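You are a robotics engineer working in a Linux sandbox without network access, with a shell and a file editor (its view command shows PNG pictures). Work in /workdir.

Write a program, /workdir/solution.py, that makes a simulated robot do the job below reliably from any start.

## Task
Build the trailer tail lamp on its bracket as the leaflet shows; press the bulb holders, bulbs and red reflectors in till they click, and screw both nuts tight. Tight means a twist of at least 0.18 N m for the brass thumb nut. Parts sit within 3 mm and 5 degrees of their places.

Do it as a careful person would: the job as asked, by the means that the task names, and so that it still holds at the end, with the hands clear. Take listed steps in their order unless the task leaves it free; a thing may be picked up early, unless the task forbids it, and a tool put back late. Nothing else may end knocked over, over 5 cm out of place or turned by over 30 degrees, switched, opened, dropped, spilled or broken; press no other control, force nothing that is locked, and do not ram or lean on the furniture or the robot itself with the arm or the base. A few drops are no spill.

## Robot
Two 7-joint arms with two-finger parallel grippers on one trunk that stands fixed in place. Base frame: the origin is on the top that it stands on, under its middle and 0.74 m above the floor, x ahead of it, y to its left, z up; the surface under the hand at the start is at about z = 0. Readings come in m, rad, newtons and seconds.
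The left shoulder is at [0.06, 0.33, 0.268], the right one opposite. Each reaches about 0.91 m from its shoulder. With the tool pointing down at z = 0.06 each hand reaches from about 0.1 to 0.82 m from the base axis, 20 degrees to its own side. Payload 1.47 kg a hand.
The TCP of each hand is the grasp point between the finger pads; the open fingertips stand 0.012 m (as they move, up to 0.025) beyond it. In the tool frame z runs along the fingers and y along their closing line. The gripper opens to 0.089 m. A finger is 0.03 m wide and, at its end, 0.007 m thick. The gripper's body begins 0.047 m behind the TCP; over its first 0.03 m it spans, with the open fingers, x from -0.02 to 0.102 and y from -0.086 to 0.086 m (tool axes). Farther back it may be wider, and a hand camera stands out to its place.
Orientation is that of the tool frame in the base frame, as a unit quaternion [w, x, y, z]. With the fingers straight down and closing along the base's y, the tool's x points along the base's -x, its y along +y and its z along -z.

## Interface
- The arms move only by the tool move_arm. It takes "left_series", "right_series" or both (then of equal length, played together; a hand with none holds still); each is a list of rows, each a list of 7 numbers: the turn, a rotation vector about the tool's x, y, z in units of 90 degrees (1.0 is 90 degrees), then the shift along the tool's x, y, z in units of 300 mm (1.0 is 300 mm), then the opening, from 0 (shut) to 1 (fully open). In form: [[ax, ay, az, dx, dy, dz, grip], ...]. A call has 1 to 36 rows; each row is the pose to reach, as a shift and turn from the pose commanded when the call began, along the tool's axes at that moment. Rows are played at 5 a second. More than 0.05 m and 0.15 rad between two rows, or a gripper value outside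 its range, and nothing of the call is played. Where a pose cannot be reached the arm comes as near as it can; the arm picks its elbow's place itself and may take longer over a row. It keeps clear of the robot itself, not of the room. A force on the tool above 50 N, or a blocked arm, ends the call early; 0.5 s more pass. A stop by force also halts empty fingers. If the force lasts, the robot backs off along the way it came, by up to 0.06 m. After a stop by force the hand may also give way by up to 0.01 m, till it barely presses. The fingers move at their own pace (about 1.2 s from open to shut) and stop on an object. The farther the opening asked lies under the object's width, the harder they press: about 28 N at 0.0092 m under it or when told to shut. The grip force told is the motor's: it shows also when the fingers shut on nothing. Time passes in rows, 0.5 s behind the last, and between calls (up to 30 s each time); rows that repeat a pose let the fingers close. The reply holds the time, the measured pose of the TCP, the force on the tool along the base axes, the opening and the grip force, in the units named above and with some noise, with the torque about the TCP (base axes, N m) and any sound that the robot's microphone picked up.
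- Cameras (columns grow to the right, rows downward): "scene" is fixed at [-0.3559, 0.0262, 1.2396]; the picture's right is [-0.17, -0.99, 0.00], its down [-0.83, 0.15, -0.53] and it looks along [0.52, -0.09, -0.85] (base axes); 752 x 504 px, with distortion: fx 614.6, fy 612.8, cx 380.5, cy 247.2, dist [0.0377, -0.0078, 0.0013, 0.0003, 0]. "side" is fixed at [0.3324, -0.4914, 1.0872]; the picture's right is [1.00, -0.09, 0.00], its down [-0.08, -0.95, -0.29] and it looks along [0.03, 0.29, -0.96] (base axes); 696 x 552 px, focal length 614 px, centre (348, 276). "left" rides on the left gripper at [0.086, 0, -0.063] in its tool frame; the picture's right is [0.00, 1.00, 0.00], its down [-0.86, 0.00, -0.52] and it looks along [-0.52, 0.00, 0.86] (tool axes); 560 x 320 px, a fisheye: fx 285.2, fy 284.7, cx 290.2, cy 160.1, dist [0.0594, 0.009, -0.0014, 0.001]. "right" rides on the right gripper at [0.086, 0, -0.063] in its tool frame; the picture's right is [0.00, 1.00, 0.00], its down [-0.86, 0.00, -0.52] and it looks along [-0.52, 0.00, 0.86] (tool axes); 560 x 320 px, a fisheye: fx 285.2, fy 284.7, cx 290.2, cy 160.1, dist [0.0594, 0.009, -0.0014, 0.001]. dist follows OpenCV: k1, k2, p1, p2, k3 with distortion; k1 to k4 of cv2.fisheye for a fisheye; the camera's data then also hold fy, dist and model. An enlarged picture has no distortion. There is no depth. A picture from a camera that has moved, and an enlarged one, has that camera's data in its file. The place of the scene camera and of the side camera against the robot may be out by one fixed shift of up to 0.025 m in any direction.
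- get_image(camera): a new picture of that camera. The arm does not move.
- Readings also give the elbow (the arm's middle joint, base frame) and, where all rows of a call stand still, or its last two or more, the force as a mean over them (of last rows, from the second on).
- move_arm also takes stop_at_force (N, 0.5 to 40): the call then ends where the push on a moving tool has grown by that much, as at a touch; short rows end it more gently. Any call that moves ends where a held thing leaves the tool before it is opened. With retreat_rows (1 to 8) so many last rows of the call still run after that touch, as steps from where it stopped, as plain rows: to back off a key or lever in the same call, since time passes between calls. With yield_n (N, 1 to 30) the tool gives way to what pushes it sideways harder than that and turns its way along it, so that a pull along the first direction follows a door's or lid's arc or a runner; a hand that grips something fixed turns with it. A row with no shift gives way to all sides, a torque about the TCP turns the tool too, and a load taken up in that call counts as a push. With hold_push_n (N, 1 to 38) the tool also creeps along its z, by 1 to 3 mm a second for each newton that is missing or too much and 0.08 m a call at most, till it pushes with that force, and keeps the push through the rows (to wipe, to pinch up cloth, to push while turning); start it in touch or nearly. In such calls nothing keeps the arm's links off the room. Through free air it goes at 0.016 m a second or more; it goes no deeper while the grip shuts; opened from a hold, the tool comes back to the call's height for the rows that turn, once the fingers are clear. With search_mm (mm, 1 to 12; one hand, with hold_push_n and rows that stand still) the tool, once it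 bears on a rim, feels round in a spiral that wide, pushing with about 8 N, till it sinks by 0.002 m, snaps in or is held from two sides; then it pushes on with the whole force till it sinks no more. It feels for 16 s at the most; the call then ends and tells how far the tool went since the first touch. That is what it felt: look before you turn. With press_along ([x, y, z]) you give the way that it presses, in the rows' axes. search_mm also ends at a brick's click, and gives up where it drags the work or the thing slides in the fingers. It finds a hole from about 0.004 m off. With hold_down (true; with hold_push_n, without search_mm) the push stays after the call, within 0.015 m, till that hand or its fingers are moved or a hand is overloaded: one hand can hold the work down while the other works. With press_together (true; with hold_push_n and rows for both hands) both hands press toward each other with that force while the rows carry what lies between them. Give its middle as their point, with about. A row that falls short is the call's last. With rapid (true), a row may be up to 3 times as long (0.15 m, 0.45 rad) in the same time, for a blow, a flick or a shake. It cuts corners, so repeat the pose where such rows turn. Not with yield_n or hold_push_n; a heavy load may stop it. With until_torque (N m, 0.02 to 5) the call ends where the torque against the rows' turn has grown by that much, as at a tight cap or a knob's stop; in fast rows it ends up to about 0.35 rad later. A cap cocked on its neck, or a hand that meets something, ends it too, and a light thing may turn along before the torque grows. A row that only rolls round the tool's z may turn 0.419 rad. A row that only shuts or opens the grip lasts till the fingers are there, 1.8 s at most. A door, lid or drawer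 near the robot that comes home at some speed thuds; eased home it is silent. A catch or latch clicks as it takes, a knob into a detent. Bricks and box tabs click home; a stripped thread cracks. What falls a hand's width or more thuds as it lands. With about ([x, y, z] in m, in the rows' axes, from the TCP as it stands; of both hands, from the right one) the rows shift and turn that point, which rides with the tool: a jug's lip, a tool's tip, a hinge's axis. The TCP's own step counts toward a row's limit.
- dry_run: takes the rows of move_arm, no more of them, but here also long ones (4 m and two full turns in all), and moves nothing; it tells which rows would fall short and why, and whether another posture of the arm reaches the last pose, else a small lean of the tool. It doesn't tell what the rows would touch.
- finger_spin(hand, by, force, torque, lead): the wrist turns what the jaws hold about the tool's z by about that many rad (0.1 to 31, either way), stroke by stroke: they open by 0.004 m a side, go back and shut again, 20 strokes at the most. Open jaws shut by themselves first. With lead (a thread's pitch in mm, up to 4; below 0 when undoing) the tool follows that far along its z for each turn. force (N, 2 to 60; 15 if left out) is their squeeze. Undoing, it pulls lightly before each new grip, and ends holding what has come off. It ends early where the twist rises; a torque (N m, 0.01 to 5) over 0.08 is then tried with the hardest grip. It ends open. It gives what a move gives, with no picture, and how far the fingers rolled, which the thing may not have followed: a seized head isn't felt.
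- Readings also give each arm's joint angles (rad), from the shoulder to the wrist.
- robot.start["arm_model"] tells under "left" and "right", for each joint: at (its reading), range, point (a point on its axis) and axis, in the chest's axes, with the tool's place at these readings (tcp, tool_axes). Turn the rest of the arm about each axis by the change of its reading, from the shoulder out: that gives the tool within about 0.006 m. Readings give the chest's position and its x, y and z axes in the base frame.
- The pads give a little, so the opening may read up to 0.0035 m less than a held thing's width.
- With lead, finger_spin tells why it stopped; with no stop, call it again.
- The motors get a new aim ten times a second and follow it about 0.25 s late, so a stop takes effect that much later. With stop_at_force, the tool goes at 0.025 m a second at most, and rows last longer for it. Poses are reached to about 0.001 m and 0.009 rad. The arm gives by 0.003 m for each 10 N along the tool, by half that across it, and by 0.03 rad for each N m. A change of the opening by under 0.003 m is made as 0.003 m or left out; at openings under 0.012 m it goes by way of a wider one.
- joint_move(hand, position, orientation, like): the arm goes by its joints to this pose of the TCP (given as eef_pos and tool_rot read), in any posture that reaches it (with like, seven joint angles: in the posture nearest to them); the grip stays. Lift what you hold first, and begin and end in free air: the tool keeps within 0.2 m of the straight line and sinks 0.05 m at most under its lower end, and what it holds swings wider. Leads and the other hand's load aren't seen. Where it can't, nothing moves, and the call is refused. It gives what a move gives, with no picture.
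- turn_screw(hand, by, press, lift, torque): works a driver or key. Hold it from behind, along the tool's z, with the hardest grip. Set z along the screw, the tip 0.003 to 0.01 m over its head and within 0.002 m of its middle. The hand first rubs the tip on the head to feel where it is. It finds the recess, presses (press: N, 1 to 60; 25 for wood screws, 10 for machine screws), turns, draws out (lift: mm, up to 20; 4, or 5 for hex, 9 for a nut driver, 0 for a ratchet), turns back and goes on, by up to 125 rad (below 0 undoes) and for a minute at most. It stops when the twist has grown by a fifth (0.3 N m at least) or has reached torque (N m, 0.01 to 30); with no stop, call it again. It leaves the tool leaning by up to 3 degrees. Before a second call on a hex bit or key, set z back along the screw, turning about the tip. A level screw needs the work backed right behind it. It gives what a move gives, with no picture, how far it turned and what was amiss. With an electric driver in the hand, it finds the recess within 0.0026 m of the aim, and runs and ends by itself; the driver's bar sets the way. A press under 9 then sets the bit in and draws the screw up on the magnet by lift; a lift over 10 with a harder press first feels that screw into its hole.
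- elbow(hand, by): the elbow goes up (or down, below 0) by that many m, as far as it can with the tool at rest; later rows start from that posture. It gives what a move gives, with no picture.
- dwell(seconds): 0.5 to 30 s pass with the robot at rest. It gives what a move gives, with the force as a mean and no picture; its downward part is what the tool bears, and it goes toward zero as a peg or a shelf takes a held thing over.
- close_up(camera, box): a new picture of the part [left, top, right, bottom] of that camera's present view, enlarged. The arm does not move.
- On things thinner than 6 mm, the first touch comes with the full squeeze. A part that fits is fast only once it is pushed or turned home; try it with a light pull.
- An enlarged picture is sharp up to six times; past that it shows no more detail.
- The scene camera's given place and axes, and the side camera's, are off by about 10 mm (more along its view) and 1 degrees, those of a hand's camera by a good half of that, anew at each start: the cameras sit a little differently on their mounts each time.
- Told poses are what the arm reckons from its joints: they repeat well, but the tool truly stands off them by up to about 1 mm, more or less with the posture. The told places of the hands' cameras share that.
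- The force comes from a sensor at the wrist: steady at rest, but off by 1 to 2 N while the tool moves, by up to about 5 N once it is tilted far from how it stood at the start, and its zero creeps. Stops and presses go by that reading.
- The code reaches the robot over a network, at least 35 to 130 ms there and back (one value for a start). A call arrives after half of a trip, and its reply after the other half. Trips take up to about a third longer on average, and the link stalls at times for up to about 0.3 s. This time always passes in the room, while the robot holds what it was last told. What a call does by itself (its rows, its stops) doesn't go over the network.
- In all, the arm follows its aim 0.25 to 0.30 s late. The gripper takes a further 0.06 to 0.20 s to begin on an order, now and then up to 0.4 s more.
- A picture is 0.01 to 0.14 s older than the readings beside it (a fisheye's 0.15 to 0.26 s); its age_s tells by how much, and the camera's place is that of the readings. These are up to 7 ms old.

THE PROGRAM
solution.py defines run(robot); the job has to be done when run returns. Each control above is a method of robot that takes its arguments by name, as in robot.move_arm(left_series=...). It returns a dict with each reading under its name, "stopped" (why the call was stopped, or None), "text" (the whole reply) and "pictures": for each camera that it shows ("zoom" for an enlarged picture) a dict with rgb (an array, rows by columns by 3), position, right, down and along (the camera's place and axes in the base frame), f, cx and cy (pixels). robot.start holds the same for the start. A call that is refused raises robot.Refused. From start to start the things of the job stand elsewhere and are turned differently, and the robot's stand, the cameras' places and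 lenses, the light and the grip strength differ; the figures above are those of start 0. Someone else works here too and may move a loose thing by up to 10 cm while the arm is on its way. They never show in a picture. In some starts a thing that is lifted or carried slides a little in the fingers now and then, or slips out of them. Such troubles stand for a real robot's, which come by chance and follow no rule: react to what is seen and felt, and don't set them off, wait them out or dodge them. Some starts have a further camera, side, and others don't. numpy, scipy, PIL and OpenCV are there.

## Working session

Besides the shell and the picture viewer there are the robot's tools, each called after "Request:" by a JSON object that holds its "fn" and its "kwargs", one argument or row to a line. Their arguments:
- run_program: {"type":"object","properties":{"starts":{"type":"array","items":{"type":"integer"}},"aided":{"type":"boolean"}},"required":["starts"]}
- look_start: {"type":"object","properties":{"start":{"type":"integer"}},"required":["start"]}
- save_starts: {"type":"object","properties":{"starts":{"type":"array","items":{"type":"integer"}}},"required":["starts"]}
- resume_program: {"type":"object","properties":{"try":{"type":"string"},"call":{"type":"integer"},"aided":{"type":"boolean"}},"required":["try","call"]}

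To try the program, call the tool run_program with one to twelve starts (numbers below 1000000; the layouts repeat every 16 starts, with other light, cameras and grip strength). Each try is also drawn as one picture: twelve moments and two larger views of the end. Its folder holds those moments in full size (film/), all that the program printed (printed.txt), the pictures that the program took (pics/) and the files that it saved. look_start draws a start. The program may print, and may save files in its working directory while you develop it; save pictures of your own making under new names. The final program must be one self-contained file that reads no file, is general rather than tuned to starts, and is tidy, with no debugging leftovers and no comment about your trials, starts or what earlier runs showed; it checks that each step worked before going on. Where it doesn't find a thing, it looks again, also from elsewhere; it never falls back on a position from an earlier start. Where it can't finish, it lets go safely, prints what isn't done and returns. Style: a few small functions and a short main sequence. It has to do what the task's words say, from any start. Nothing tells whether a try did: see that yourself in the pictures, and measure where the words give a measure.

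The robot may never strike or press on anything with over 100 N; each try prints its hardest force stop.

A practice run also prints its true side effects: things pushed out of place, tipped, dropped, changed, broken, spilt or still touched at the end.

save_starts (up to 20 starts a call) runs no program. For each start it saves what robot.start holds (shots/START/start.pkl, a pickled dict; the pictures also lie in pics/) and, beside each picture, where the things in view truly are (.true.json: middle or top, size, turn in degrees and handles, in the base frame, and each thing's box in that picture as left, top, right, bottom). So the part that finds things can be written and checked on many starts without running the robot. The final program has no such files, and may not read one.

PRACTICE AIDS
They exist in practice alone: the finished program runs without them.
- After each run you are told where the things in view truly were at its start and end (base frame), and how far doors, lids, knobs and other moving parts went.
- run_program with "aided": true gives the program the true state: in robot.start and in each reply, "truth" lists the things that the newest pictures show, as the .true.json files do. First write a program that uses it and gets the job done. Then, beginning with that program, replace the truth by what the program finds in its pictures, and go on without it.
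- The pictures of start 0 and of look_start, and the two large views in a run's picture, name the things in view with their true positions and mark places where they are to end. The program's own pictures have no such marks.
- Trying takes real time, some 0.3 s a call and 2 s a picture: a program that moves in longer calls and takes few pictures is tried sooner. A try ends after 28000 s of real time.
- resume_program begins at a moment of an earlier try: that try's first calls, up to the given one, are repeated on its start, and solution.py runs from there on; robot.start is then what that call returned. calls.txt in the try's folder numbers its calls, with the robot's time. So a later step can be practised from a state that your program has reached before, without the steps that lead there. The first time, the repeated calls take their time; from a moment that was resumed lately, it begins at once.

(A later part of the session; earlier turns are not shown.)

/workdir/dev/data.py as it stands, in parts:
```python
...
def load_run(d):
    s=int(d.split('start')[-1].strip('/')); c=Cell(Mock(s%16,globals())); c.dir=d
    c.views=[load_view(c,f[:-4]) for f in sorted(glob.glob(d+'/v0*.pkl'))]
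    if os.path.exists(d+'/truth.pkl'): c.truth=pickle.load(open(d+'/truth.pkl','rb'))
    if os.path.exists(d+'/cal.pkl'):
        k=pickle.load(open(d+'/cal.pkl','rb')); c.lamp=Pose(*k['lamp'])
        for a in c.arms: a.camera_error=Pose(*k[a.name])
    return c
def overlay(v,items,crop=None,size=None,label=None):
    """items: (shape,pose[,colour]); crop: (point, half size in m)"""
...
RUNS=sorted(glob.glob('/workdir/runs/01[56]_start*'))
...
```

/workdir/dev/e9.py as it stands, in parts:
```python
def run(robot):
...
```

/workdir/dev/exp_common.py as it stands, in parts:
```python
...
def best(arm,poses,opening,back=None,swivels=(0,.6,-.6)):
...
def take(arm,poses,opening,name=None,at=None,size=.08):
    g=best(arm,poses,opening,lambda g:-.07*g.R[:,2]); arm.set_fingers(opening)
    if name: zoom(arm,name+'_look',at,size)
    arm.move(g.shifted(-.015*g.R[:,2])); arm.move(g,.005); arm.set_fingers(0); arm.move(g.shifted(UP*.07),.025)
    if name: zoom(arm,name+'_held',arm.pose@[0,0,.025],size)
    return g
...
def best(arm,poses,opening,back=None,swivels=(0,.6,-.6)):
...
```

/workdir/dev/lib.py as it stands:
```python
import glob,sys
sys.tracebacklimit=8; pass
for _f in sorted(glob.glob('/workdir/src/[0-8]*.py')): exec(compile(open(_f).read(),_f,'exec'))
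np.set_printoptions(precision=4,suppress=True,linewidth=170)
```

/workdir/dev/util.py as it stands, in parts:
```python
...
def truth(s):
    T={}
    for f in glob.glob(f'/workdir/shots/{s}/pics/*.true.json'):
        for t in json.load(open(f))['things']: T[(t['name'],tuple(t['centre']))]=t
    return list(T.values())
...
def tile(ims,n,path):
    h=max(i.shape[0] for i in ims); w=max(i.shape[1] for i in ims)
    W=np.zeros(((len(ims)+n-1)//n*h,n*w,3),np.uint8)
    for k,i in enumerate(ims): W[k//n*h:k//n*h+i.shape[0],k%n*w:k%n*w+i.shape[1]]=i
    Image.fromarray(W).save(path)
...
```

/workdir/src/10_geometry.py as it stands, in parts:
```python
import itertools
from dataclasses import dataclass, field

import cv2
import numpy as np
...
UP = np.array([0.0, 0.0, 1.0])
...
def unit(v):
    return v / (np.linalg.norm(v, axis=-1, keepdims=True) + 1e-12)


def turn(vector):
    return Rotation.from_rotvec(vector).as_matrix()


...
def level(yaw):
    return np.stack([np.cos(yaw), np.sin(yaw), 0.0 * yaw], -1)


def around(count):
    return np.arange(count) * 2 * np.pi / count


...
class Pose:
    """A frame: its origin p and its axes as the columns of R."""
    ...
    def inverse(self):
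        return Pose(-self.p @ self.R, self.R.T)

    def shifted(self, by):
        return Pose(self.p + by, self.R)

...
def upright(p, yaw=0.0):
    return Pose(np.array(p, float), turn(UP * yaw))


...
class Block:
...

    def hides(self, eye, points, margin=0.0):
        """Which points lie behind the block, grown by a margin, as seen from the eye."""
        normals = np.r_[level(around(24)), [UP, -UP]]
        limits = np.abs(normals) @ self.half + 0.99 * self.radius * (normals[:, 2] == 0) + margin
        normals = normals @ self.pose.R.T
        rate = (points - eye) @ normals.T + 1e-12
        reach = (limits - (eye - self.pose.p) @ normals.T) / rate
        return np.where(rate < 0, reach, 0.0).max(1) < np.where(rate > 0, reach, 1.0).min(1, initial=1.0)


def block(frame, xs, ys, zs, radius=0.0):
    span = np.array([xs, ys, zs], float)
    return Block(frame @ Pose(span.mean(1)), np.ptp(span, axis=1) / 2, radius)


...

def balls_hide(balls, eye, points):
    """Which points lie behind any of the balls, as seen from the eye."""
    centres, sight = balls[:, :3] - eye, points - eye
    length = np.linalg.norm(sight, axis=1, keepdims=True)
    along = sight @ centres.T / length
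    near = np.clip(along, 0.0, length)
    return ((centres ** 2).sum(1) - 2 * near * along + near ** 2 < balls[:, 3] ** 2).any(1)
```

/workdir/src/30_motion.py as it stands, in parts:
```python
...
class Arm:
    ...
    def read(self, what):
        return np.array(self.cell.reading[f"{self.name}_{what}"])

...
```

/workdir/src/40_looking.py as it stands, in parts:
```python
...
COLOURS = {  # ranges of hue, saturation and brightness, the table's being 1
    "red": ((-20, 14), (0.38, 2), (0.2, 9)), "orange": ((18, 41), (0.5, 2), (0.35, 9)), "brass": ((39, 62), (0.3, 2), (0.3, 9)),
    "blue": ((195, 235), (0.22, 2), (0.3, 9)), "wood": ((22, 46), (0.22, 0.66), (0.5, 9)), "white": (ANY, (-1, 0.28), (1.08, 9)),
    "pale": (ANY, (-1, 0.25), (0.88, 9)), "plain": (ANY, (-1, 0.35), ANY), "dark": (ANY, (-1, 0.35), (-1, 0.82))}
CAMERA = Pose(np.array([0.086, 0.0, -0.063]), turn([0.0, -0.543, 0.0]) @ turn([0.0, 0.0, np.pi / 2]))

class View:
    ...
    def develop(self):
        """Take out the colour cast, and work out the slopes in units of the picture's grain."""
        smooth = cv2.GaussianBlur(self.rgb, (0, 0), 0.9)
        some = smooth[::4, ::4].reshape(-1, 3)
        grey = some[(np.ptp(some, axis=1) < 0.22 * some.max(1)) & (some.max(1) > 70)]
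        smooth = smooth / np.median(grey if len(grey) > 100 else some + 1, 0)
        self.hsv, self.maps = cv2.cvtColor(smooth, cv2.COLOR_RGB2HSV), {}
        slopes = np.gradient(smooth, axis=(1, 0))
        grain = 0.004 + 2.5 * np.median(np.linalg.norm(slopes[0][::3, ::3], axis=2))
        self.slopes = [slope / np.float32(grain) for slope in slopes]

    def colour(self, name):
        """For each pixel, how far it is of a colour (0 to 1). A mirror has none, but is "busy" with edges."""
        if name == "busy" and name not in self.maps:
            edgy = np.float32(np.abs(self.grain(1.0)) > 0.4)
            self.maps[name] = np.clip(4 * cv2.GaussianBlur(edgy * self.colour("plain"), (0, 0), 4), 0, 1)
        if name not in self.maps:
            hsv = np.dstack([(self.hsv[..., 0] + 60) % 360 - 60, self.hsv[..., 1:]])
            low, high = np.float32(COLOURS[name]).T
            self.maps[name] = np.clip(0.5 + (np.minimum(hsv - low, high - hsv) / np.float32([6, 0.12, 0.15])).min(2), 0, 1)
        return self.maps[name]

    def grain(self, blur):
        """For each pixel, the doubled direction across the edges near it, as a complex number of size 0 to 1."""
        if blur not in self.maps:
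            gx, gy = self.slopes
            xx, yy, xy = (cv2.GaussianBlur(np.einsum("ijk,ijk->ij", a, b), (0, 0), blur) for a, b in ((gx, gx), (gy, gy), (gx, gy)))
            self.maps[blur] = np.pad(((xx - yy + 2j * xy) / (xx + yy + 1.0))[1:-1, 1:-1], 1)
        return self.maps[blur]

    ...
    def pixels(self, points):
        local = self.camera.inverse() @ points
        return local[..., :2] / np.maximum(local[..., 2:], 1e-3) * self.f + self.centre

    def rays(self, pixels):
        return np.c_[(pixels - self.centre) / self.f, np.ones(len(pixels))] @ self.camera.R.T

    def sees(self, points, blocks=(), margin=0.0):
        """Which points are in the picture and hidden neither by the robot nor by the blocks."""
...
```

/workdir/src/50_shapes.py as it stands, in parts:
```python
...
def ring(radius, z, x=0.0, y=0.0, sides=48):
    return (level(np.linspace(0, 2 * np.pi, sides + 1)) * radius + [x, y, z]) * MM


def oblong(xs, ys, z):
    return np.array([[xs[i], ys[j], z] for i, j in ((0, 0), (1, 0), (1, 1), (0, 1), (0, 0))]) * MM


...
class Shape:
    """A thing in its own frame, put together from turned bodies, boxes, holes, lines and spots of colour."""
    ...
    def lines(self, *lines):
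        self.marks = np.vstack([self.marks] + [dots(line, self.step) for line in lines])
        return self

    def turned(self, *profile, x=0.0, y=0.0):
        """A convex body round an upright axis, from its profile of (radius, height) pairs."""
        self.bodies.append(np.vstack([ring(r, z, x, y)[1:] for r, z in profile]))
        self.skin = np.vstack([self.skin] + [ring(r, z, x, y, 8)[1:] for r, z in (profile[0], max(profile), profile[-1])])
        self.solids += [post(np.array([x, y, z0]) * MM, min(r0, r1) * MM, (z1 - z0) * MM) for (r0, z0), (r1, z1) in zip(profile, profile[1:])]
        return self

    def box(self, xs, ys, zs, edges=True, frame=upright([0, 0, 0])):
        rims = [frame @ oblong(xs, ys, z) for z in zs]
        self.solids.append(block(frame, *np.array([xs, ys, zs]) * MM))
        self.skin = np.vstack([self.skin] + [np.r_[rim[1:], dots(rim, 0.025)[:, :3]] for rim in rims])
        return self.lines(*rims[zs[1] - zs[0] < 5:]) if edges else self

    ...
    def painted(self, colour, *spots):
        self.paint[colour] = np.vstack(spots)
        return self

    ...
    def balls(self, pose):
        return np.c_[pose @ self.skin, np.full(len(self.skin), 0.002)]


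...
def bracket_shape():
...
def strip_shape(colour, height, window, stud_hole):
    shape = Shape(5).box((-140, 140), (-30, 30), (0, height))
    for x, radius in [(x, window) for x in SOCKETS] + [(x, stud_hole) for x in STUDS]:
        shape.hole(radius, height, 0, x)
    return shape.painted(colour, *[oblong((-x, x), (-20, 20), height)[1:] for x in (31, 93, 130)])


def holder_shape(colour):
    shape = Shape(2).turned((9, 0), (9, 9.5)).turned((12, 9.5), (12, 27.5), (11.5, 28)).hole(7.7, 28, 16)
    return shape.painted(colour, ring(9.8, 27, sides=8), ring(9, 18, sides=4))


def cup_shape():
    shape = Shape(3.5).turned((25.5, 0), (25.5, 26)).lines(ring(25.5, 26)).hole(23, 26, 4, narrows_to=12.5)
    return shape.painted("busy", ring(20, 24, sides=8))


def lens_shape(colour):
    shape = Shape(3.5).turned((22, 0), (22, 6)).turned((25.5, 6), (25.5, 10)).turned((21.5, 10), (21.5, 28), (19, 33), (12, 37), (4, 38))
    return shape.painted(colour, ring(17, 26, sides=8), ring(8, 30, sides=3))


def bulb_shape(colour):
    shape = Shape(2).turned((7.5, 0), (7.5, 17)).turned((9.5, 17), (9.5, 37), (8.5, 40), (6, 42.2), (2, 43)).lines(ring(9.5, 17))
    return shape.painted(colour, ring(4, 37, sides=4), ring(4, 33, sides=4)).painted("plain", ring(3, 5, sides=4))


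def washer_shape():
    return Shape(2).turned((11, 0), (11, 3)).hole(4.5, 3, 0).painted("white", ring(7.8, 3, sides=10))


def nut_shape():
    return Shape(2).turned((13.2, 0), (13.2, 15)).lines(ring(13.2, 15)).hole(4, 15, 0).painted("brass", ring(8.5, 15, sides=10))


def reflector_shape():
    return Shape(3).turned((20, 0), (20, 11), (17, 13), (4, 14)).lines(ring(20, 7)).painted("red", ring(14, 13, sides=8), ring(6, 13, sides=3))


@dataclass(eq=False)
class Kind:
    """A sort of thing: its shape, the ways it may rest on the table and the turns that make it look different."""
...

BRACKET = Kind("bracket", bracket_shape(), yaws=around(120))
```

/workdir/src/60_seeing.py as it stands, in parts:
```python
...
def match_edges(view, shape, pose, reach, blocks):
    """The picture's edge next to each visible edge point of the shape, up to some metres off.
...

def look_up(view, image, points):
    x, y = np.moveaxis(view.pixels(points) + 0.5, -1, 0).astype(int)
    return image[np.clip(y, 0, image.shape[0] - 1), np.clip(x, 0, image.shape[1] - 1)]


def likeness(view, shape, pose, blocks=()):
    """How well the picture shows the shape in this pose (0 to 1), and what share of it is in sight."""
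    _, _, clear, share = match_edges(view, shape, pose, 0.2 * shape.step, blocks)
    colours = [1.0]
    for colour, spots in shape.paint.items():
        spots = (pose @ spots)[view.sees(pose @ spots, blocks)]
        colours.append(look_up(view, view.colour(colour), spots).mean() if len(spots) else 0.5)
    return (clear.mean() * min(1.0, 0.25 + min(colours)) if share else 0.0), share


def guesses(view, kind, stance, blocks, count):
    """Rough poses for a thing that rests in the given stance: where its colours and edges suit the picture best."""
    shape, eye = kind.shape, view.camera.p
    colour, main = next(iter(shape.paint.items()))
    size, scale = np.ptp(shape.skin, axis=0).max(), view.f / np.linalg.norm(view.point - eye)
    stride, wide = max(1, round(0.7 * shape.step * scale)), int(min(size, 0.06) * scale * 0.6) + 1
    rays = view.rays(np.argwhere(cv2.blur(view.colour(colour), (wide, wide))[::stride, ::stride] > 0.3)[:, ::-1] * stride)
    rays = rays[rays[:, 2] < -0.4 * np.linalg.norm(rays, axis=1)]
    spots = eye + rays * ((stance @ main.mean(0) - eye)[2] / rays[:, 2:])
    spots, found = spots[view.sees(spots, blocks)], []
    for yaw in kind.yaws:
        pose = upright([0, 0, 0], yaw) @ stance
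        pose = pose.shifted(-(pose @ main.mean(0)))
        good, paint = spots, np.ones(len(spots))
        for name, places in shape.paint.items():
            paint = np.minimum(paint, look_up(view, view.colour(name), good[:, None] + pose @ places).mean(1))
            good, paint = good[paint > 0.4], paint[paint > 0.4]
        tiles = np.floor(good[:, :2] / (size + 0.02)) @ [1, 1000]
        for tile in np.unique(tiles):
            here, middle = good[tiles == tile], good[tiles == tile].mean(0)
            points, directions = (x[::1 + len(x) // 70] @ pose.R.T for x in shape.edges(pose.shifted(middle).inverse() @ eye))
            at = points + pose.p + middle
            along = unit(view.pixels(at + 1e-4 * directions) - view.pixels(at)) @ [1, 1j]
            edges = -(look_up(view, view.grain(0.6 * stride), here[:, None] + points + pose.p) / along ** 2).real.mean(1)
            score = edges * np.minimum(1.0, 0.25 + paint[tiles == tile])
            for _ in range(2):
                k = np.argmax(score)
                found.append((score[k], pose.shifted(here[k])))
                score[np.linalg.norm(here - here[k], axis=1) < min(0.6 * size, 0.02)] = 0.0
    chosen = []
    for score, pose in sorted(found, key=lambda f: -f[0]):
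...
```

View /tmp/a.png

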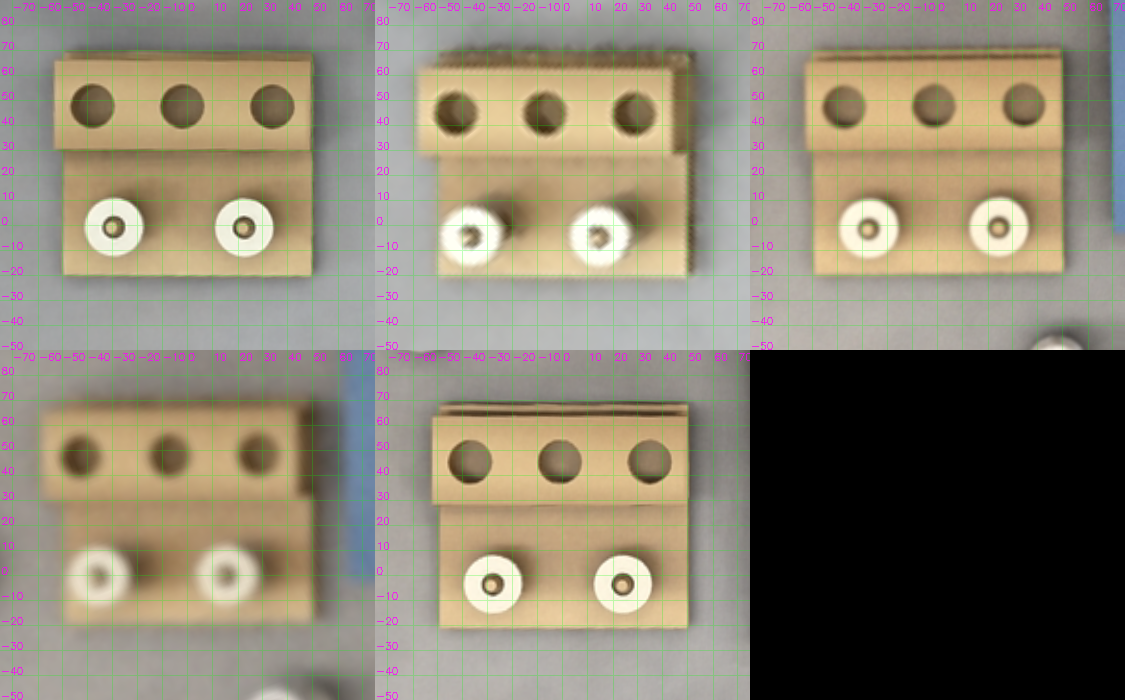

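```bash
cd /workdir; python3 - <<'E'
s=open('/workdir/src/50_shapes.py').read()
a=s.index('@dataclass(eq=False)\nclass Kind')
s=s[:a]+'''def rack_shape():
    shape = Shape(4).box((-50, 50), (-20, 70), (0, 6)).box((-50, 50), (30, 66), (6, 18))
    for x in (-35, 0, 35):
        shape.lines(ring(8.5, 18, x, 48))
    return shape.painted("wood", oblong((-43, 43), (-13, 20), 6)[1:], oblong((-18, 18), (37, 60), 18)[1:], oblong((0, 0), (-12, 12), 6)[1:3])


def leaflet_shape(w=215, h=320, lean=0.3):
    sheet = Pose(np.zeros(3), turn([np.pi / 2 - lean, 0, 0]))
    shape = Shape(10).box((-w, w), (0, h), (-2, 0), frame=sheet)
    return shape.painted("pale", *[sheet @ oblong((-x, x), (10, y), 0)[1:] for x, y in ((200, 100), (200, 190), (100, 10), (50, 100))])


def tape_shape(r=55, h=48, i=38):
    return Shape(5).turned((r, 0), (r, h)).lines(ring(r, h), ring(i, h)).painted("red", ring(47, h, sides=12))


def can_shape(r=53, h=125):
    return Shape(5).turned((r, 0), (r, h)).lines(ring(r, h)).painted("busy", ring(r - 5, h, sides=12))


'''+s[a:]
open('/workdir/src/50_shapes.py','w').write(s)
E
cd dev; cat > t6.py <<'E'
exec(open('data.py').read())
ims=[]
for d in [RUNS[i] for i in (0,1,5,8,9,12)]:
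    c=load_run(d); v=c.views[1]
    ims.append(overlay(v,[(leaflet_shape(),c.lamp@upright([0,.17,0])),(tape_shape(),c.lamp@upright([-.57,.33,0])),(can_shape(),c.lamp@upright([.53,.32,0]))]))
tile(ims,3,'/tmp/a.png')
E
python3 t6.py 2>&1 | tail
```

```text
(no output)
```

View /tmp/a.png

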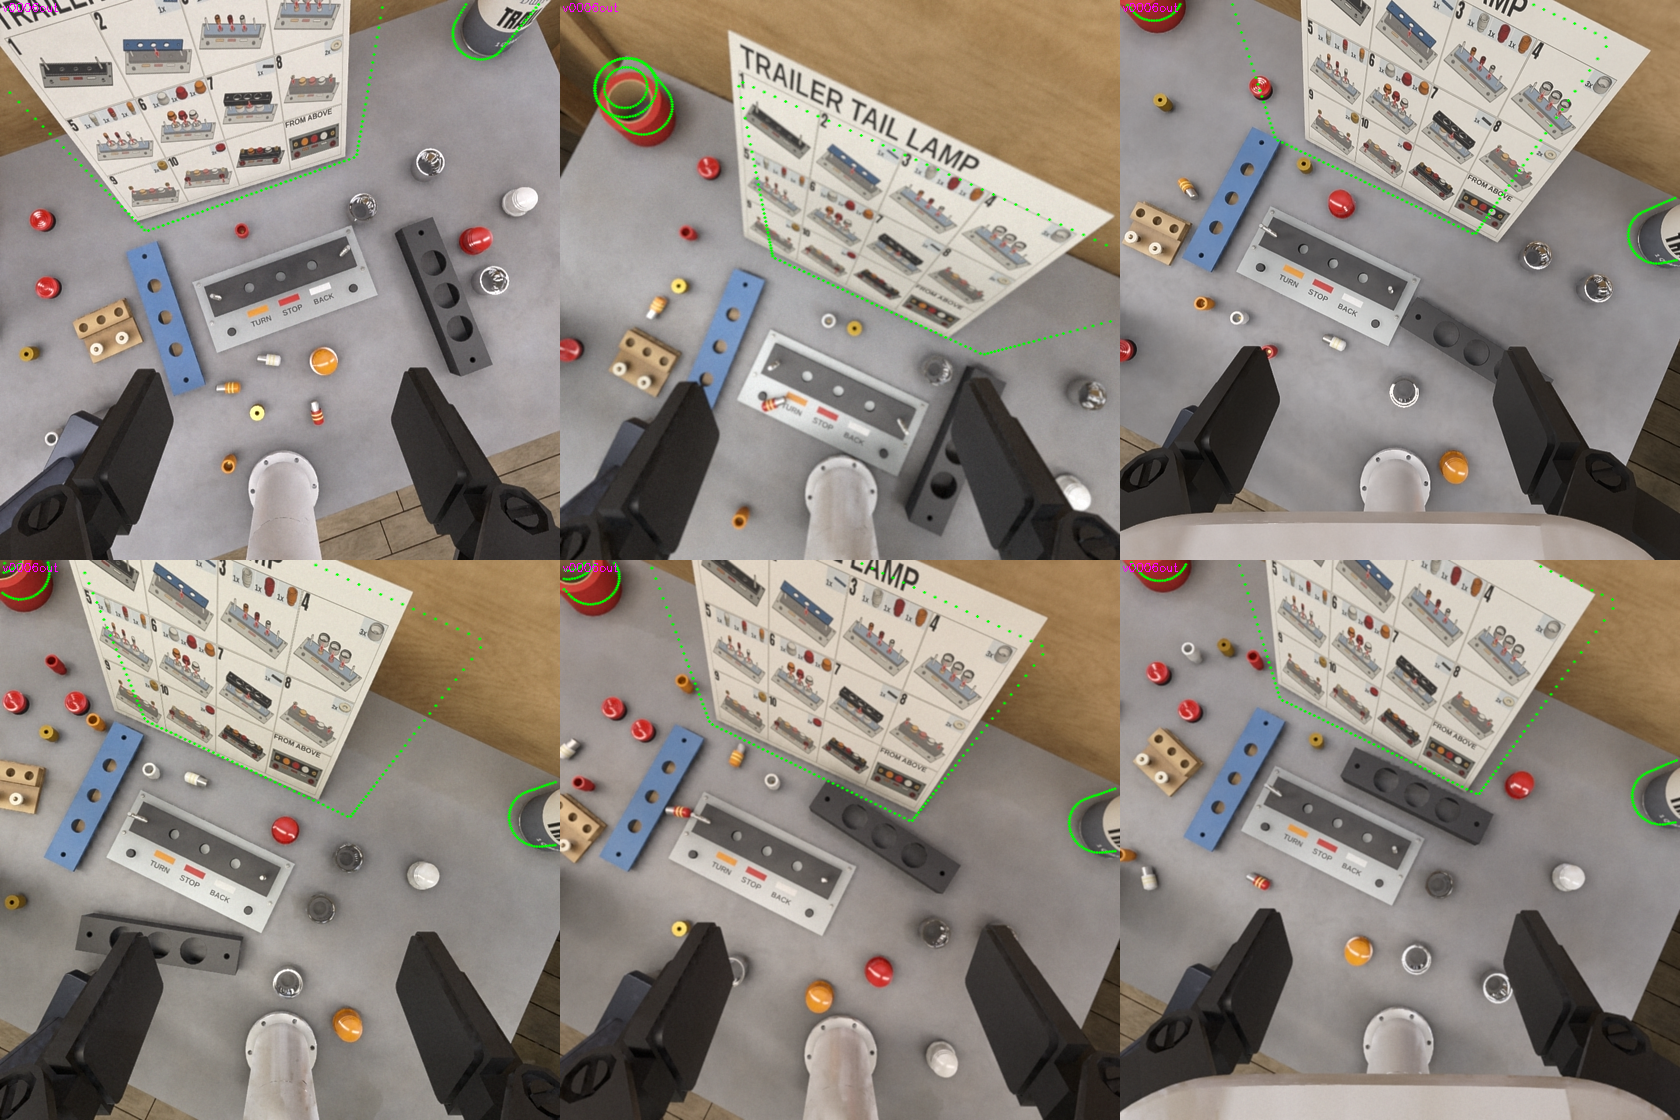

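```bash
cd /workdir/dev; cat > t6.py <<'E'
exec(open('data.py').read())
c=load_run(RUNS[1]); v=c.views[1]
px=np.array([[184,237],[389,336],[169,31],[553,216]])
def res(a):
    x,y,yaw,w,h,lean=a; F=c.lamp@upright([x,y,0],yaw)@Pose(np.zeros(3),turn([np.pi/2-lean,0,0]))
    return (v.pixels(F@np.array([[-w,0,0],[w,0,0],[-w,h,0],[w,h,0]]))-px).ravel()
r=least_squares(res,[0,.17,0,.2,.33,.3]); print(r.x,r.fun)
ims=[]
for d,k in [(RUNS[0],0),(RUNS[2],1),(RUNS[6],0),(RUNS[3],1)]:
    c=load_run(d); ims.append(overlay(c.views[k],[]))
tile(ims,4,'/tmp/a.png')
E
python3 t6.py 2>&1 | tail
```

```text
[-0.068   0.1779 -0.0282  0.2129  0.3015  0.5242] [ 0.2195 -1.3552 -0.9848  0.943  -0.1935  0.9199  0.5931 -0.6814]
```

View /tmp/a.png

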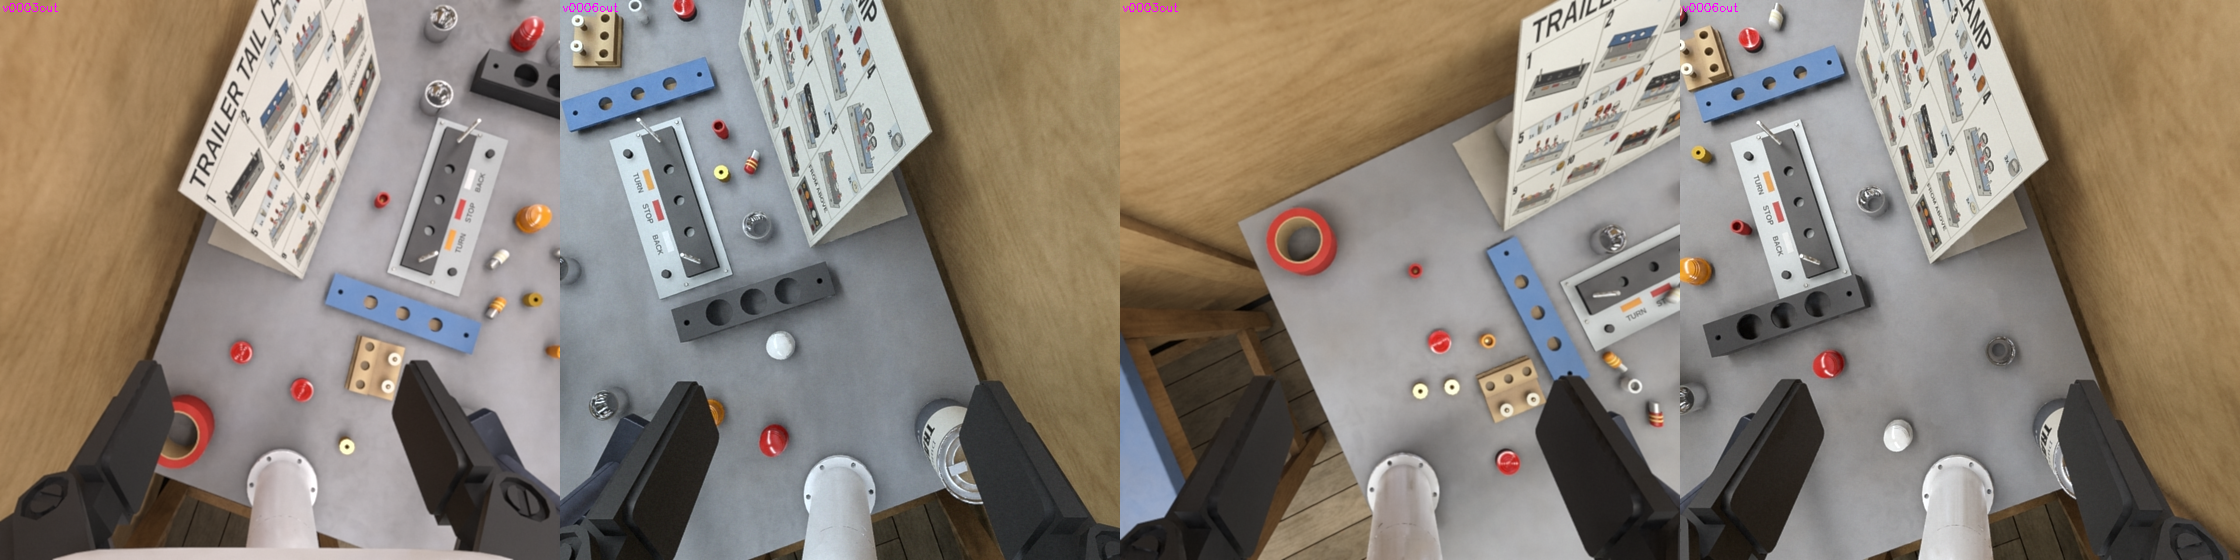

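```bash
cd /workdir; python3 - <<'E'
s=open('/workdir/src/50_shapes.py').read()
s=s.replace("def leaflet_shape(w=215, h=320, lean=0.3):","def leaflet_shape(w=212, h=301, lean=0.524):")
a=s.index('BRACKET = Kind(')
s=s[:a]+'''STANDING = upright([0, 0, 0])
LYING = Pose(np.array([-0.0215, 0, 0.0095]), turn([0, np.pi / 2, 0]))
LAMP_COLOURS = ("orange", "red", "white")
BRACKET = Kind("bracket", bracket_shape(), yaws=around(120))
LEAFLET = Kind("leaflet", leaflet_shape(), yaws=around(90))
RACK = Kind("rack", rack_shape(), yaws=around(48))
TAPE = Kind("tape", tape_shape())
CAN = Kind("can", can_shape())
GASKET = Kind("gasket", strip_shape("blue", 4, 13, 5), (upright([0, 0, 0.012]),), around(120)[:60])
COVER = Kind("cover", strip_shape("dark", 34, 23, 5), yaws=around(120)[:60])
HOLDERS = [Kind(f"{c} holder", holder_shape(c)) for c in LAMP_COLOURS]
BULBS = [Kind(f"{c} bulb", bulb_shape(c), (LYING,), around(24)) for c in LAMP_COLOURS]
LENSES = [Kind(f"{c} lens", lens_shape(c)) for c in LAMP_COLOURS]
CUP = Kind("cup", cup_shape())
WASHER = Kind("washer", washer_shape(), (upright([0, 0, 0.018]),))
NUT = Kind("nut", nut_shape())
REFLECTOR = Kind("reflector", reflector_shape())
'''
open('/workdir/src/50_shapes.py','w').write(s)
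E
cd dev; cat > t7.py <<'E'
exec(open('data.py').read()); import time,sys
from multiprocessing import Pool
def settle(v,kind,pose,blocks):
    st=kind.shape.step; return fit([v],kind.shape,pose,[.01,.01,.0015,.01,.01,.2],st*np.array([1.5,1.2,.8,.5,.3]),blocks)
def job(d):
    c=load_run(d); blocks=BRACKET.shape.blocks(c.lamp); out=[]; T={}
    for group in ([LEAFLET,GASKET,COVER,RACK,TAPE,CAN],[*HOLDERS,*BULBS,*LENSES,CUP,WASHER,NUT,REFLECTOR]):
        new=[]
        for kind in group:
            t=time.time(); F=[]
            for i,v in enumerate(c.views):
                for st in kind.stances:
                    for g in guesses(v,kind,st,blocks,5 if kind in (CUP,WASHER,NUT,REFLECTOR) else 3):
                        if np.linalg.norm(g.p-c.lamp.p)>.8: continue
                        g=settle(v,kind,g,blocks); s,sh=likeness(v,kind.shape,g,blocks); F.append((s*min(1,sh/.7),s,sh,i,g.p,g.R))
            F.sort(key=lambda f:-f[0]); out.append((kind.name,F)); T[kind.name]=round(time.time()-t,1)
            if F: new+=kind.shape.blocks(Pose(*F[0][4:]))
        blocks=blocks+new
    pickle.dump(dict(out),open(d+'/found.pkl','wb')); return d,T
if __name__=='__main__':
    cv2.setNumThreads(1)
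    with Pool(2) as p:
        for k,(d,T) in enumerate(p.imap(job,RUNS[:int(sys.argv[1])])):
            if k<1: print(d,T)
E
cat > t8.py <<'E'
exec(open('data.py').read()); import sys
K={k.name:k for k in [LEAFLET,GASKET,COVER,RACK,TAPE,CAN,*HOLDERS,*BULBS,*LENSES,CUP,WASHER,NUT,REFLECTOR]}
N=dict(cup=3,washer=2,nut=2,reflector=2)
def mid(k,p,R): s=K[k].shape.skin; return Pose(p,R)@((s.min(0)+s.max(0))/2)
def clusters(k,F):
    C=[]
    for f in F:
        for c in C:
            if np.linalg.norm(mid(k,*f[4:])-mid(k,*c[0][4:]))<.015: c.append(f); break
        else: C.append([f])
    return C
if __name__=='__main__':
  rows={k:[] for k in K}
  for d in RUNS[:int(sys.argv[1])]:
    F=pickle.load(open(d+'/found.pkl','rb')); T=pickle.load(open(d+'/truth.pkl','rb'))
    for k in K:
        C=clusters(k,F[k]); n=N.get(k,1); tr=[np.array(t['centre']) for t in T if all(w in t['name'] for w in k.split()) and not(k.endswith('bulb') and 'holder' in t['name']) and k!='reflector']
        if tr:
            ok=[min(np.linalg.norm(mid(k,*c[0][4:])[:2]-p[:2]) for p in tr)<.006 for c in C]
        else: ok=[i<n for i in range(len(C))]
        t=[c[0][0] for c,o in zip(C,ok) if o]+[0]*n; f=[c[0][0] for c,o in zip(C,ok) if not o]+[0]
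        rows[k].append(f'{int(t[n-1]*100):2d}/{int(f[0]*100):<2d}')
  print(' '*13,'    '.join(d[-2:] for d in RUNS[:int(sys.argv[1])]))
  for k in K: print(f'{k:13s}',' '.join(rows[k]))
E
export OMP_NUM_THREADS=1 OPENBLAS_NUM_THREADS=1; time python3 t7.py 4 2>&1 | tail; python3 t8.py 4 2>&1 | tail -22
```

```text
Still running in the background as job /tmp/bash_jobs.1000/0b534352ac49 (pid 3558).
```

```bash
kill -- -$(cat /tmp/bash_jobs.1000/0b534352ac49/pid); cat /tmp/bash_jobs.1000/0b534352ac49/stdout; cd /workdir/dev; export OMP_NUM_THREADS=1 OPENBLAS_NUM_THREADS=1; cat > t9.py <<'E'
exec(open('data.py').read()); import time,cProfile,pstats
c=load_run(RUNS[0]); blocks=BRACKET.shape.blocks(c.lamp); v=c.views[8]
def go():
  for kind in [LEAFLET,GASKET,COVER,RACK,TAPE,CAN,*HOLDERS,*BULBS,*LENSES,CUP,WASHER,NUT,REFLECTOR]:
    t=time.time(); g=guesses(v,kind,kind.stances[0],blocks,3); print(kind.name,len(g),round(time.time()-t,2),end='; ')
cProfile.run('go()','/tmp/p'); print(); pstats.Stats('/tmp/p').sort_stats('tottime').print_stats(8)
E
timeout 200 python3 t9.py 2>&1 | tail -20 | cut -c1-500
```

```text
leaflet 3 1.56; gasket 0 0.03; cover 3 1.04; rack 0 0.03; tape 0 0.02; can 3 0.21; orange holder 3 0.08; red holder 3 0.04; white holder 3 1.81; orange bulb 3 0.49; red bulb 3 0.49; white bulb 3 10.32; orange lens 1 0.02; red lens 3 0.01; white lens 3 0.13; cup 3 0.19; washer 3 1.51; nut 0 0.02; reflector 3 0.02; 
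Tue Dec 29 20:09:23 2026    /tmp/p

         1998846 function calls (1987852 primitive calls) in 18.019 seconds

   Ordered by: internal time
   List reduced from 179 to 8 due to restriction <8>

   ncalls  tottime  percall  cumtime  percall filename:lineno(function)
       19    3.904    0.205   18.016    0.948 /workdir/src/60_seeing.py:82(guesses)
    10594    3.066    0.000    4.910    0.000 /workdir/src/40_looking.py:64(pixels)
    73666    2.923    0.000    2.923    0.000 {method 'reduce' of 'numpy.ufunc' objects}
36848/25855    1.821    0.000    1.832    0.000 /workdir/src/10_geometry.py:59(__matmul__)
    12789    1.370    0.000    4.188    0.000 /workdir/src/10_geometry.py:101(hides)
     3801    1.009    0.000    6.504    0.002 /workdir/src/60_seeing.py:67(look_up)
       19    0.926    0.049    1.006    0.053 /workdir/src/10_geometry.py:142(balls_hide)
```

```bash
cd /workdir; python3 - <<'E'
s=open('/workdir/src/10_geometry.py').read()
a=s.index('    def hides(self, eye'); b=s.index('def block(frame')
s=s[:a]+'''    @cached_property
    def faces(self):
        """Outward normals of planes that enclose the block, and how far they lie from its middle."""
        normals = np.r_[level(around(24 if self.radius else 4)), [UP, -UP]]
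        return normals @ self.pose.R.T, np.abs(normals) @ self.half + 0.99 * self.radius * (normals[:, 2] == 0)

    def hides(self, eye, points, margin=0.0):
        """Which points lie behind the block, grown by a margin, as seen from the eye."""
        normals, limits = self.faces
        rate = normals @ (points - eye).T + 1e-12
        reach = (limits + margin - normals @ (eye - self.pose.p))[:, None] / rate
        return np.where(rate < 0, reach, 0.0).max(0) < np.where(rate > 0, reach, 1.0).min(0, initial=1.0)


'''+s[b:]
s=s.replace("from dataclasses import dataclass, field\n","from dataclasses import dataclass, field\nfrom functools import cached_property\n")
a=s.index('def balls_hide(')
s=s[:a]+'''def balls_hide(balls, eye, points):
    """Which points lie behind any of the balls, as seen from the eye."""
    centres, sight = balls[:, :3] - eye, points - eye
    ranges = np.linalg.norm(centres, axis=1)
    behind = np.linalg.norm(sight, axis=1, keepdims=True) > ranges - balls[:, 3]
    return ((unit(sight) @ centres.T > np.sqrt(np.maximum(ranges ** 2 - balls[:, 3] ** 2, 0.0))) & behind).any(1)


'''
open('/workdir/src/10_geometry.py','w').write(s)

s=open('/workdir/src/40_looking.py').read()
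s=s.replace('''        self.hsv, self.maps = cv2.cvtColor(smooth, cv2.COLOR_RGB2HSV), {}
''','''        hue, saturation, brightness = cv2.split(cv2.cvtColor(smooth, cv2.COLOR_RGB2HSV))
        self.scale = self.f / np.linalg.norm(self.point - self.camera.p)
        coarse = cv2.resize(np.uint8(np.clip(brightness * 100, 1, 255)), None, None, *[min(1.0, 200 / self.scale)] * 2, cv2.INTER_AREA)
        nearby = cv2.resize(np.float32(cv2.medianBlur(coarse, 17)), hue.shape[::-1]) / 100
        self.tones, self.maps = [(hue + 60) % 360 - 60, saturation, brightness, brightness / nearby], {}
''')
a=s.index('        if name == "busy" and'); b=s.index('    def grain(')
s=s[:a]+'''        if name == "busy" and name not in self.maps:
            edgy = np.float32(np.abs(self.grain(1.0)) > 0.4)
            self.maps[name] = np.clip(4 * cv2.GaussianBlur(edgy, (0, 0), 0.005 * self.scale), 0, 1) * self.colour("plain")
        if name not in self.maps:
            within = [np.minimum(tone - span[0], span[1] - tone) / soft
                      for tone, span, soft in zip(self.tones, COLOURS[name], (6, 0.12, 0.15, 0.1)) if span]
            self.maps[name] = np.clip(0.5 + np.min(within, 0), 0, 1)
        return self.maps[name]

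'''+s[b:]
a=s.index('ANY = '); b=s.index('CAMERA = Pose(')
s=s[:a]+'''COLOURS = {  # ranges of hue, of saturation, of brightness against the table's and against that nearby
    "red": ((-20, 14), (0.38, 2)), "orange": ((18, 41), (0.5, 2)), "brass": ((39, 62), (0.3, 2)), "blue": ((195, 235), (0.22, 2)),
    "wood": ((22, 46), (0.22, 0.66)), "plain": (None, (-1, 0.35)), "dark": (None, (-1, 0.35), (-1, 0.82)),
    "pale": (None, (-1, 0.25), (0.88, 9)), "white": (None, (-1, 0.28), (0.9, 9), (1.06, 9))}
'''+s[b:]
s=s.replace('''    def rays(self, pixels):''','''    def look_up(self, image, points, offsets=np.zeros((1, 3))):
        """The values of an image at each point plus each offset."""
        camera = self.camera
        x, y, z = np.float32(camera.inverse() @ points).T[:, :, None] + np.float32(offsets @ camera.R).T[:, None]
        scale, (cx, cy) = np.float32(self.f) / np.maximum(z, 1e-3), np.float32(self.centre + 0.5)
        height, width = image.shape
        return image.take(np.int32(np.clip(y * scale + cy, 0, height - 1)) * width + np.int32(np.clip(x * scale + cx, 0, width - 1)))

    def rays(self, pixels):''')
open('/workdir/src/40_looking.py','w').write(s)

s=open('/workdir/src/60_seeing.py').read()
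a=s.index('def look_up(')
s=s[:a]+'''def likeness(view, shape, pose, blocks=()):
    """How well the picture shows the shape in this pose (0 to 1), and what share of it is in sight."""
    _, _, clear, share = match_edges(view, shape, pose, 0.2 * shape.step, blocks)
    colours = [1.0]
    for colour, spots in shape.paint.items():
        spots = (pose @ spots)[view.sees(pose @ spots, blocks)]
        colours.append(view.look_up(view.colour(colour), spots).mean() if len(spots) else 0.5)
    return (clear.mean() * min(1.0, 0.25 + min(colours)) if share else 0.0), share


def coloured_spots(view, colour, height, size, stride):
    """Points at a height over the table where the picture shows a patch of a colour, and edges near it."""
    wide = int(min(size, 0.06) * view.scale * 0.6) + 1
    patch = (cv2.blur(view.colour(colour), (wide, wide)) > 0.3) & (cv2.blur(np.abs(view.grain(1.0)), (3 * wide, 3 * wide)) > 0.12)
    rays, eye = view.rays(np.argwhere(patch[::stride, ::stride])[:, ::-1] * stride), view.camera.p
    rays = rays[unit(rays)[:, 2] < -0.45]
    return eye + rays * ((height - eye[2]) / rays[:, 2:])


def guesses(view, kind, stance, blocks, count):
    """Rough poses for a thing that rests in the given stance: where its colours and edges suit the picture best."""
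    shape, (colour, main) = kind.shape, next(iter(kind.shape.paint.items()))
    size, stride = np.ptp(shape.skin, axis=0).max(), max(1, round(0.9 * shape.step * view.scale))
    spots = coloured_spots(view, colour, (stance @ main.mean(0))[2], size, stride)
    spots, found, chosen = spots[view.sees(spots, blocks)], [], []
    for yaw in kind.yaws:
        pose = upright([0, 0, 0], yaw) @ stance
        pose, good, paint = pose.shifted(-(pose @ main.mean(0))), spots, np.ones(len(spots))
        for name, places in shape.paint.items():
            paint = np.minimum(paint, view.look_up(view.colour(name), good, pose @ places).mean(1))
            good, paint = good[paint > 0.45], paint[paint > 0.45]
        tiles = np.floor(good[:, :2] / (size + 0.04)) @ [1, 1000]
        for tile in np.unique(tiles):
            here, middle = good[tiles == tile], good[tiles == tile].mean(0)
            points, directions = (x[::1 + len(x) // 70] @ pose.R.T for x in shape.edges(pose.shifted(middle).inverse() @ view.camera.p))
            along = unit(np.subtract(*view.pixels(points + pose.p + middle + [1e-4 * directions, 0 * directions]))) @ [1, 1j]
            edges = (view.look_up(view.grain(0.5 * stride), here, points + pose.p) @ np.complex64(-along ** -2)).real / len(points)
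            score = edges * np.minimum(1.0, 0.25 + paint[tiles == tile])
            for _ in range(2):
                k = np.argmax(score)
                found.append((score[k], pose.shifted(here[k])))
                score[np.linalg.norm(here - here[k], axis=1) < min(0.6 * size, 0.02)] = 0.0
    for score, pose in sorted(found, key=lambda f: -f[0]):
        if score > 0.25 and len(chosen) < count and all(np.abs(pose @ shape.skin - p @ shape.skin).max() > 3 * shape.step for p in chosen):
            chosen.append(pose); pose.coarse = score
    return chosen
'''
open('/workdir/src/60_seeing.py','w').write(s)
E
cd dev;  export OMP_NUM_THREADS=1 OPENBLAS_NUM_THREADS=1; sed -i 's/print_stats(8)/print_stats(6)/' t9.py; timeout 200 python3 t9.py 2>&1 | tail -20 | cut -c1-500
```

```text
leaflet 2 0.32; gasket 0 0.01; cover 3 0.23; rack 0 0.01; tape 0 0.0; can 2 0.03; orange holder 2 0.01; red holder 3 0.01; white holder 3 0.06; orange bulb 3 0.08; red bulb 3 0.07; white bulb 3 0.93; orange lens 1 0.02; red lens 3 0.01; white lens 3 0.04; cup 3 0.09; washer 3 0.05; nut 0 0.0; reflector 3 0.01; 
Tue Dec 29 20:10:10 2026    /tmp/p

         915899 function calls (907938 primitive calls) in 1.971 seconds

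   Ordered by: internal time
   List reduced from 170 to 6 due to restriction <6>

   ncalls  tottime  percall  cumtime  percall filename:lineno(function)
     2790    0.465    0.000    0.607    0.000 /workdir/src/40_looking.py:71(look_up)
     8396    0.241    0.000    0.303    0.000 /workdir/src/10_geometry.py:108(hides)
       19    0.190    0.010    1.970    0.104 /workdir/src/60_seeing.py:86(guesses)
    46850    0.146    0.000    0.146    0.000 {method 'reduce' of 'numpy.ufunc' objects}
     2376    0.098    0.000    0.712    0.000 /workdir/src/50_shapes.py:56(edges)
     2790    0.075    0.000    0.075    0.000 {method 'take' of 'numpy.ndarray' objects}
```

```bash
cd /workdir/dev; export OMP_NUM_THREADS=1 OPENBLAS_NUM_THREADS=1; sed -i 's/g=settle(v,kind,g,blocks); s,sh=likeness(v,kind.shape,g,blocks); F.append((s\*min(1,sh\/.7),s,sh,i,g.p,g.R))/co=g.coarse; g=settle(v,kind,g,blocks); s,sh=likeness(v,kind.shape,g,blocks); F.append((s*min(1,sh\/.7),co,sh,i,g.p,g.R))/' t7.py; time timeout 550 python3 t7.py 14 2>&1 | tail -5; python3 t8.py 14 2>&1 | tail -22
```

```text
/workdir/src/60_seeing.py:103: RuntimeWarning: invalid value encountered in divide
  edges = (view.look_up(view.grain(0.5 * stride), here, points + pose.p) @ np.complex64(-along ** -2)).real / len(points)
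/workdir/runs/015_start0 {'leaflet': 6.9, 'gasket': 0.8, 'cover': 5.7, 'rack': 11.9, 'tape': 0.1, 'can': 2.1, 'orange holder': 0.6, 'red holder': 0.5, 'white holder': 1.3, 'orange bulb': 2.5, 'red bulb': 1.6, 'white bulb': 10.4, 'orange lens': 0.6, 'red lens': 0.4, 'white lens': 1.1, 'cup': 3.6, 'washer': 1.4, 'nut': 0.2, 'reflector': 0.5}
Traceback (most recent call last):
  File "/workdir/dev/t8.py", line 15, in <module>
    F=pickle.load(open(d+'/found.pkl','rb')); T=pickle.load(open(d+'/truth.pkl','rb'))
                  ~~~~^^^^^^^^^^^^^^^^^^^^^
FileNotFoundError: [Errno 2] No such file or directory: '/workdir/runs/016_start36/found.pkl'
real	9m10.065s
user	6m22.983s
sys	1m14.564s
```

```bash
cd /workdir/dev; ls -la --time-style=full-iso ../runs/*/found.pkl; nproc; free -m; ps aux --sort=-%cpu | head -5 | cut -c1-150; cat /sys/fs/cgroup/cpu.max; sed -i "s/RUNS\[:int(sys.argv\[1\])\]/[r for r in RUNS if os.path.exists(r+'\/found.pkl')]/g" t8.py; python3 t8.py
```

```text
-rw-r--r-- 1 agent agent 142546 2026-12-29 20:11:10.299260037 +0000 ../runs/015_start0/found.pkl
-rw-r--r-- 1 agent agent 151127 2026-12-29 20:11:15.447260283 +0000 ../runs/015_start1/found.pkl
-rw-r--r-- 1 agent agent 162065 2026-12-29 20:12:06.839262740 +0000 ../runs/016_start34/found.pkl
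-rw-r--r-- 1 agent agent 171366 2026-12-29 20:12:14.447263104 +0000 ../runs/016_start35/found.pkl
-rw-r--r-- 1 agent agent 173347 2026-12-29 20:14:20.715269140 +0000 ../runs/016_start37/found.pkl
-rw-r--r-- 1 agent agent 165427 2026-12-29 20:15:18.591271907 +0000 ../runs/016_start38/found.pkl
-rw-r--r-- 1 agent agent 169326 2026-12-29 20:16:02.839274022 +0000 ../runs/016_start41/found.pkl
-rw-r--r-- 1 agent agent 164086 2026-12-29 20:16:03.531274055 +0000 ../runs/016_start43/found.pkl
-rw-r--r-- 1 agent agent 167845 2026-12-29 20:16:48.347276198 +0000 ../runs/016_start44/found.pkl
-rw-r--r-- 1 agent agent 163666 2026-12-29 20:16:55.927276560 +0000 ../runs/016_start46/found.pkl
-rw-r--r-- 1 agent agent 157506 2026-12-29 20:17:34.895278423 +0000 ../runs/016_start47/found.pkl
2
               total        used        free      shared  buff/cache   available
Mem:            3984         363        3540          13         298        3620
Swap:              0           0           0
USER       PID %CPU %MEM    VSZ   RSS TTY      STAT START   TIME COMMAND
root        51  1.2  0.0      0     0 ?        S    17:40   2:00 [kswapd0]
root      3649  0.3  0.0      0     0 ?        I    20:15   0:00 [kdamond.0]
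root         1  0.2  0.3  65104 13060 ?        S<Ll 17:40   0:23 /process_api --firecracker-init --addr 0.0.0.0:2024 --max-ws-buffer-size 32768 --bloc
              t0    t1    34    35    37    38    41    43    44    46    47
leaflet       96/79 96/58 88/70 94/75 97/87 98/62 95/85 96/80 83/74 92/67 95/77
gasket        96/68 87/64 91/69 94/69 92/63 90/70 94/64 92/63 94/56 92/50 93/68
cover         85/62 91/71 74/53 78/54 85/54 84/52 86/61 81/52 86/68 86/54 81/51
rack          81/50 88/53 78/51 81/42 84/54 82/51 86/54 83/44 83/54 85/53 86/44
tape          13/0  21/0   0/0  14/0  17/0  15/0  13/0  13/0   0/0  17/0  18/0 
can           74/45 34/28 65/47 68/34 70/39 65/31 66/36 58/36 71/37 68/39 70/40
orange holder 81/35 77/35 84/43 83/37 80/51 89/32 92/33 83/33 88/40 76/52 85/47
red holder    84/37 84/31 87/39 89/36 88/34 86/42 86/41 83/33 82/40 87/41 73/34
white holder  62/49 93/40 88/46 97/51 85/62 80/54 91/35 82/43 87/50 88/36 86/47
orange bulb   58/47 45/52 48/55 32/56 42/55 57/50 40/48 57/44 42/57  0/52 37/56
red bulb      57/40 53/40 57/49  0/42 52/38  0/52 42/43 50/41 60/37 65/41 45/43
white bulb    70/50  0/50 63/46 61/40 69/47 63/50 76/48 65/49 64/41 57/48 65/47
orange lens   81/26 83/25 81/28 86/30 81/28 74/27 85/27 76/26 73/30 86/30 72/29
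red lens      73/46 55/41 70/41 79/35 87/28 74/44 80/37 83/38 77/44 65/40 70/29
white lens    83/43 74/41 84/45 78/32 88/34 89/45 90/40 85/35 84/43 90/47 76/38
cup           69/48 57/42 64/57 44/54 69/58 63/61 66/58 63/50 60/57 66/51 72/42
washer        97/56 97/57 97/79 98/93 98/68 98/73 95/60 92/87 98/47 96/68 98/53
nut           79/24 82/22 78/27 79/29 87/23 84/21 84/26 83/24 86/24 83/30 85/21
reflector     83/48 88/40 92/43 77/44 86/58 88/48 80/60 87/47 80/46 88/44 90/42cat: /sys/fs/cgroup/cpu.max: No such file or directory
```

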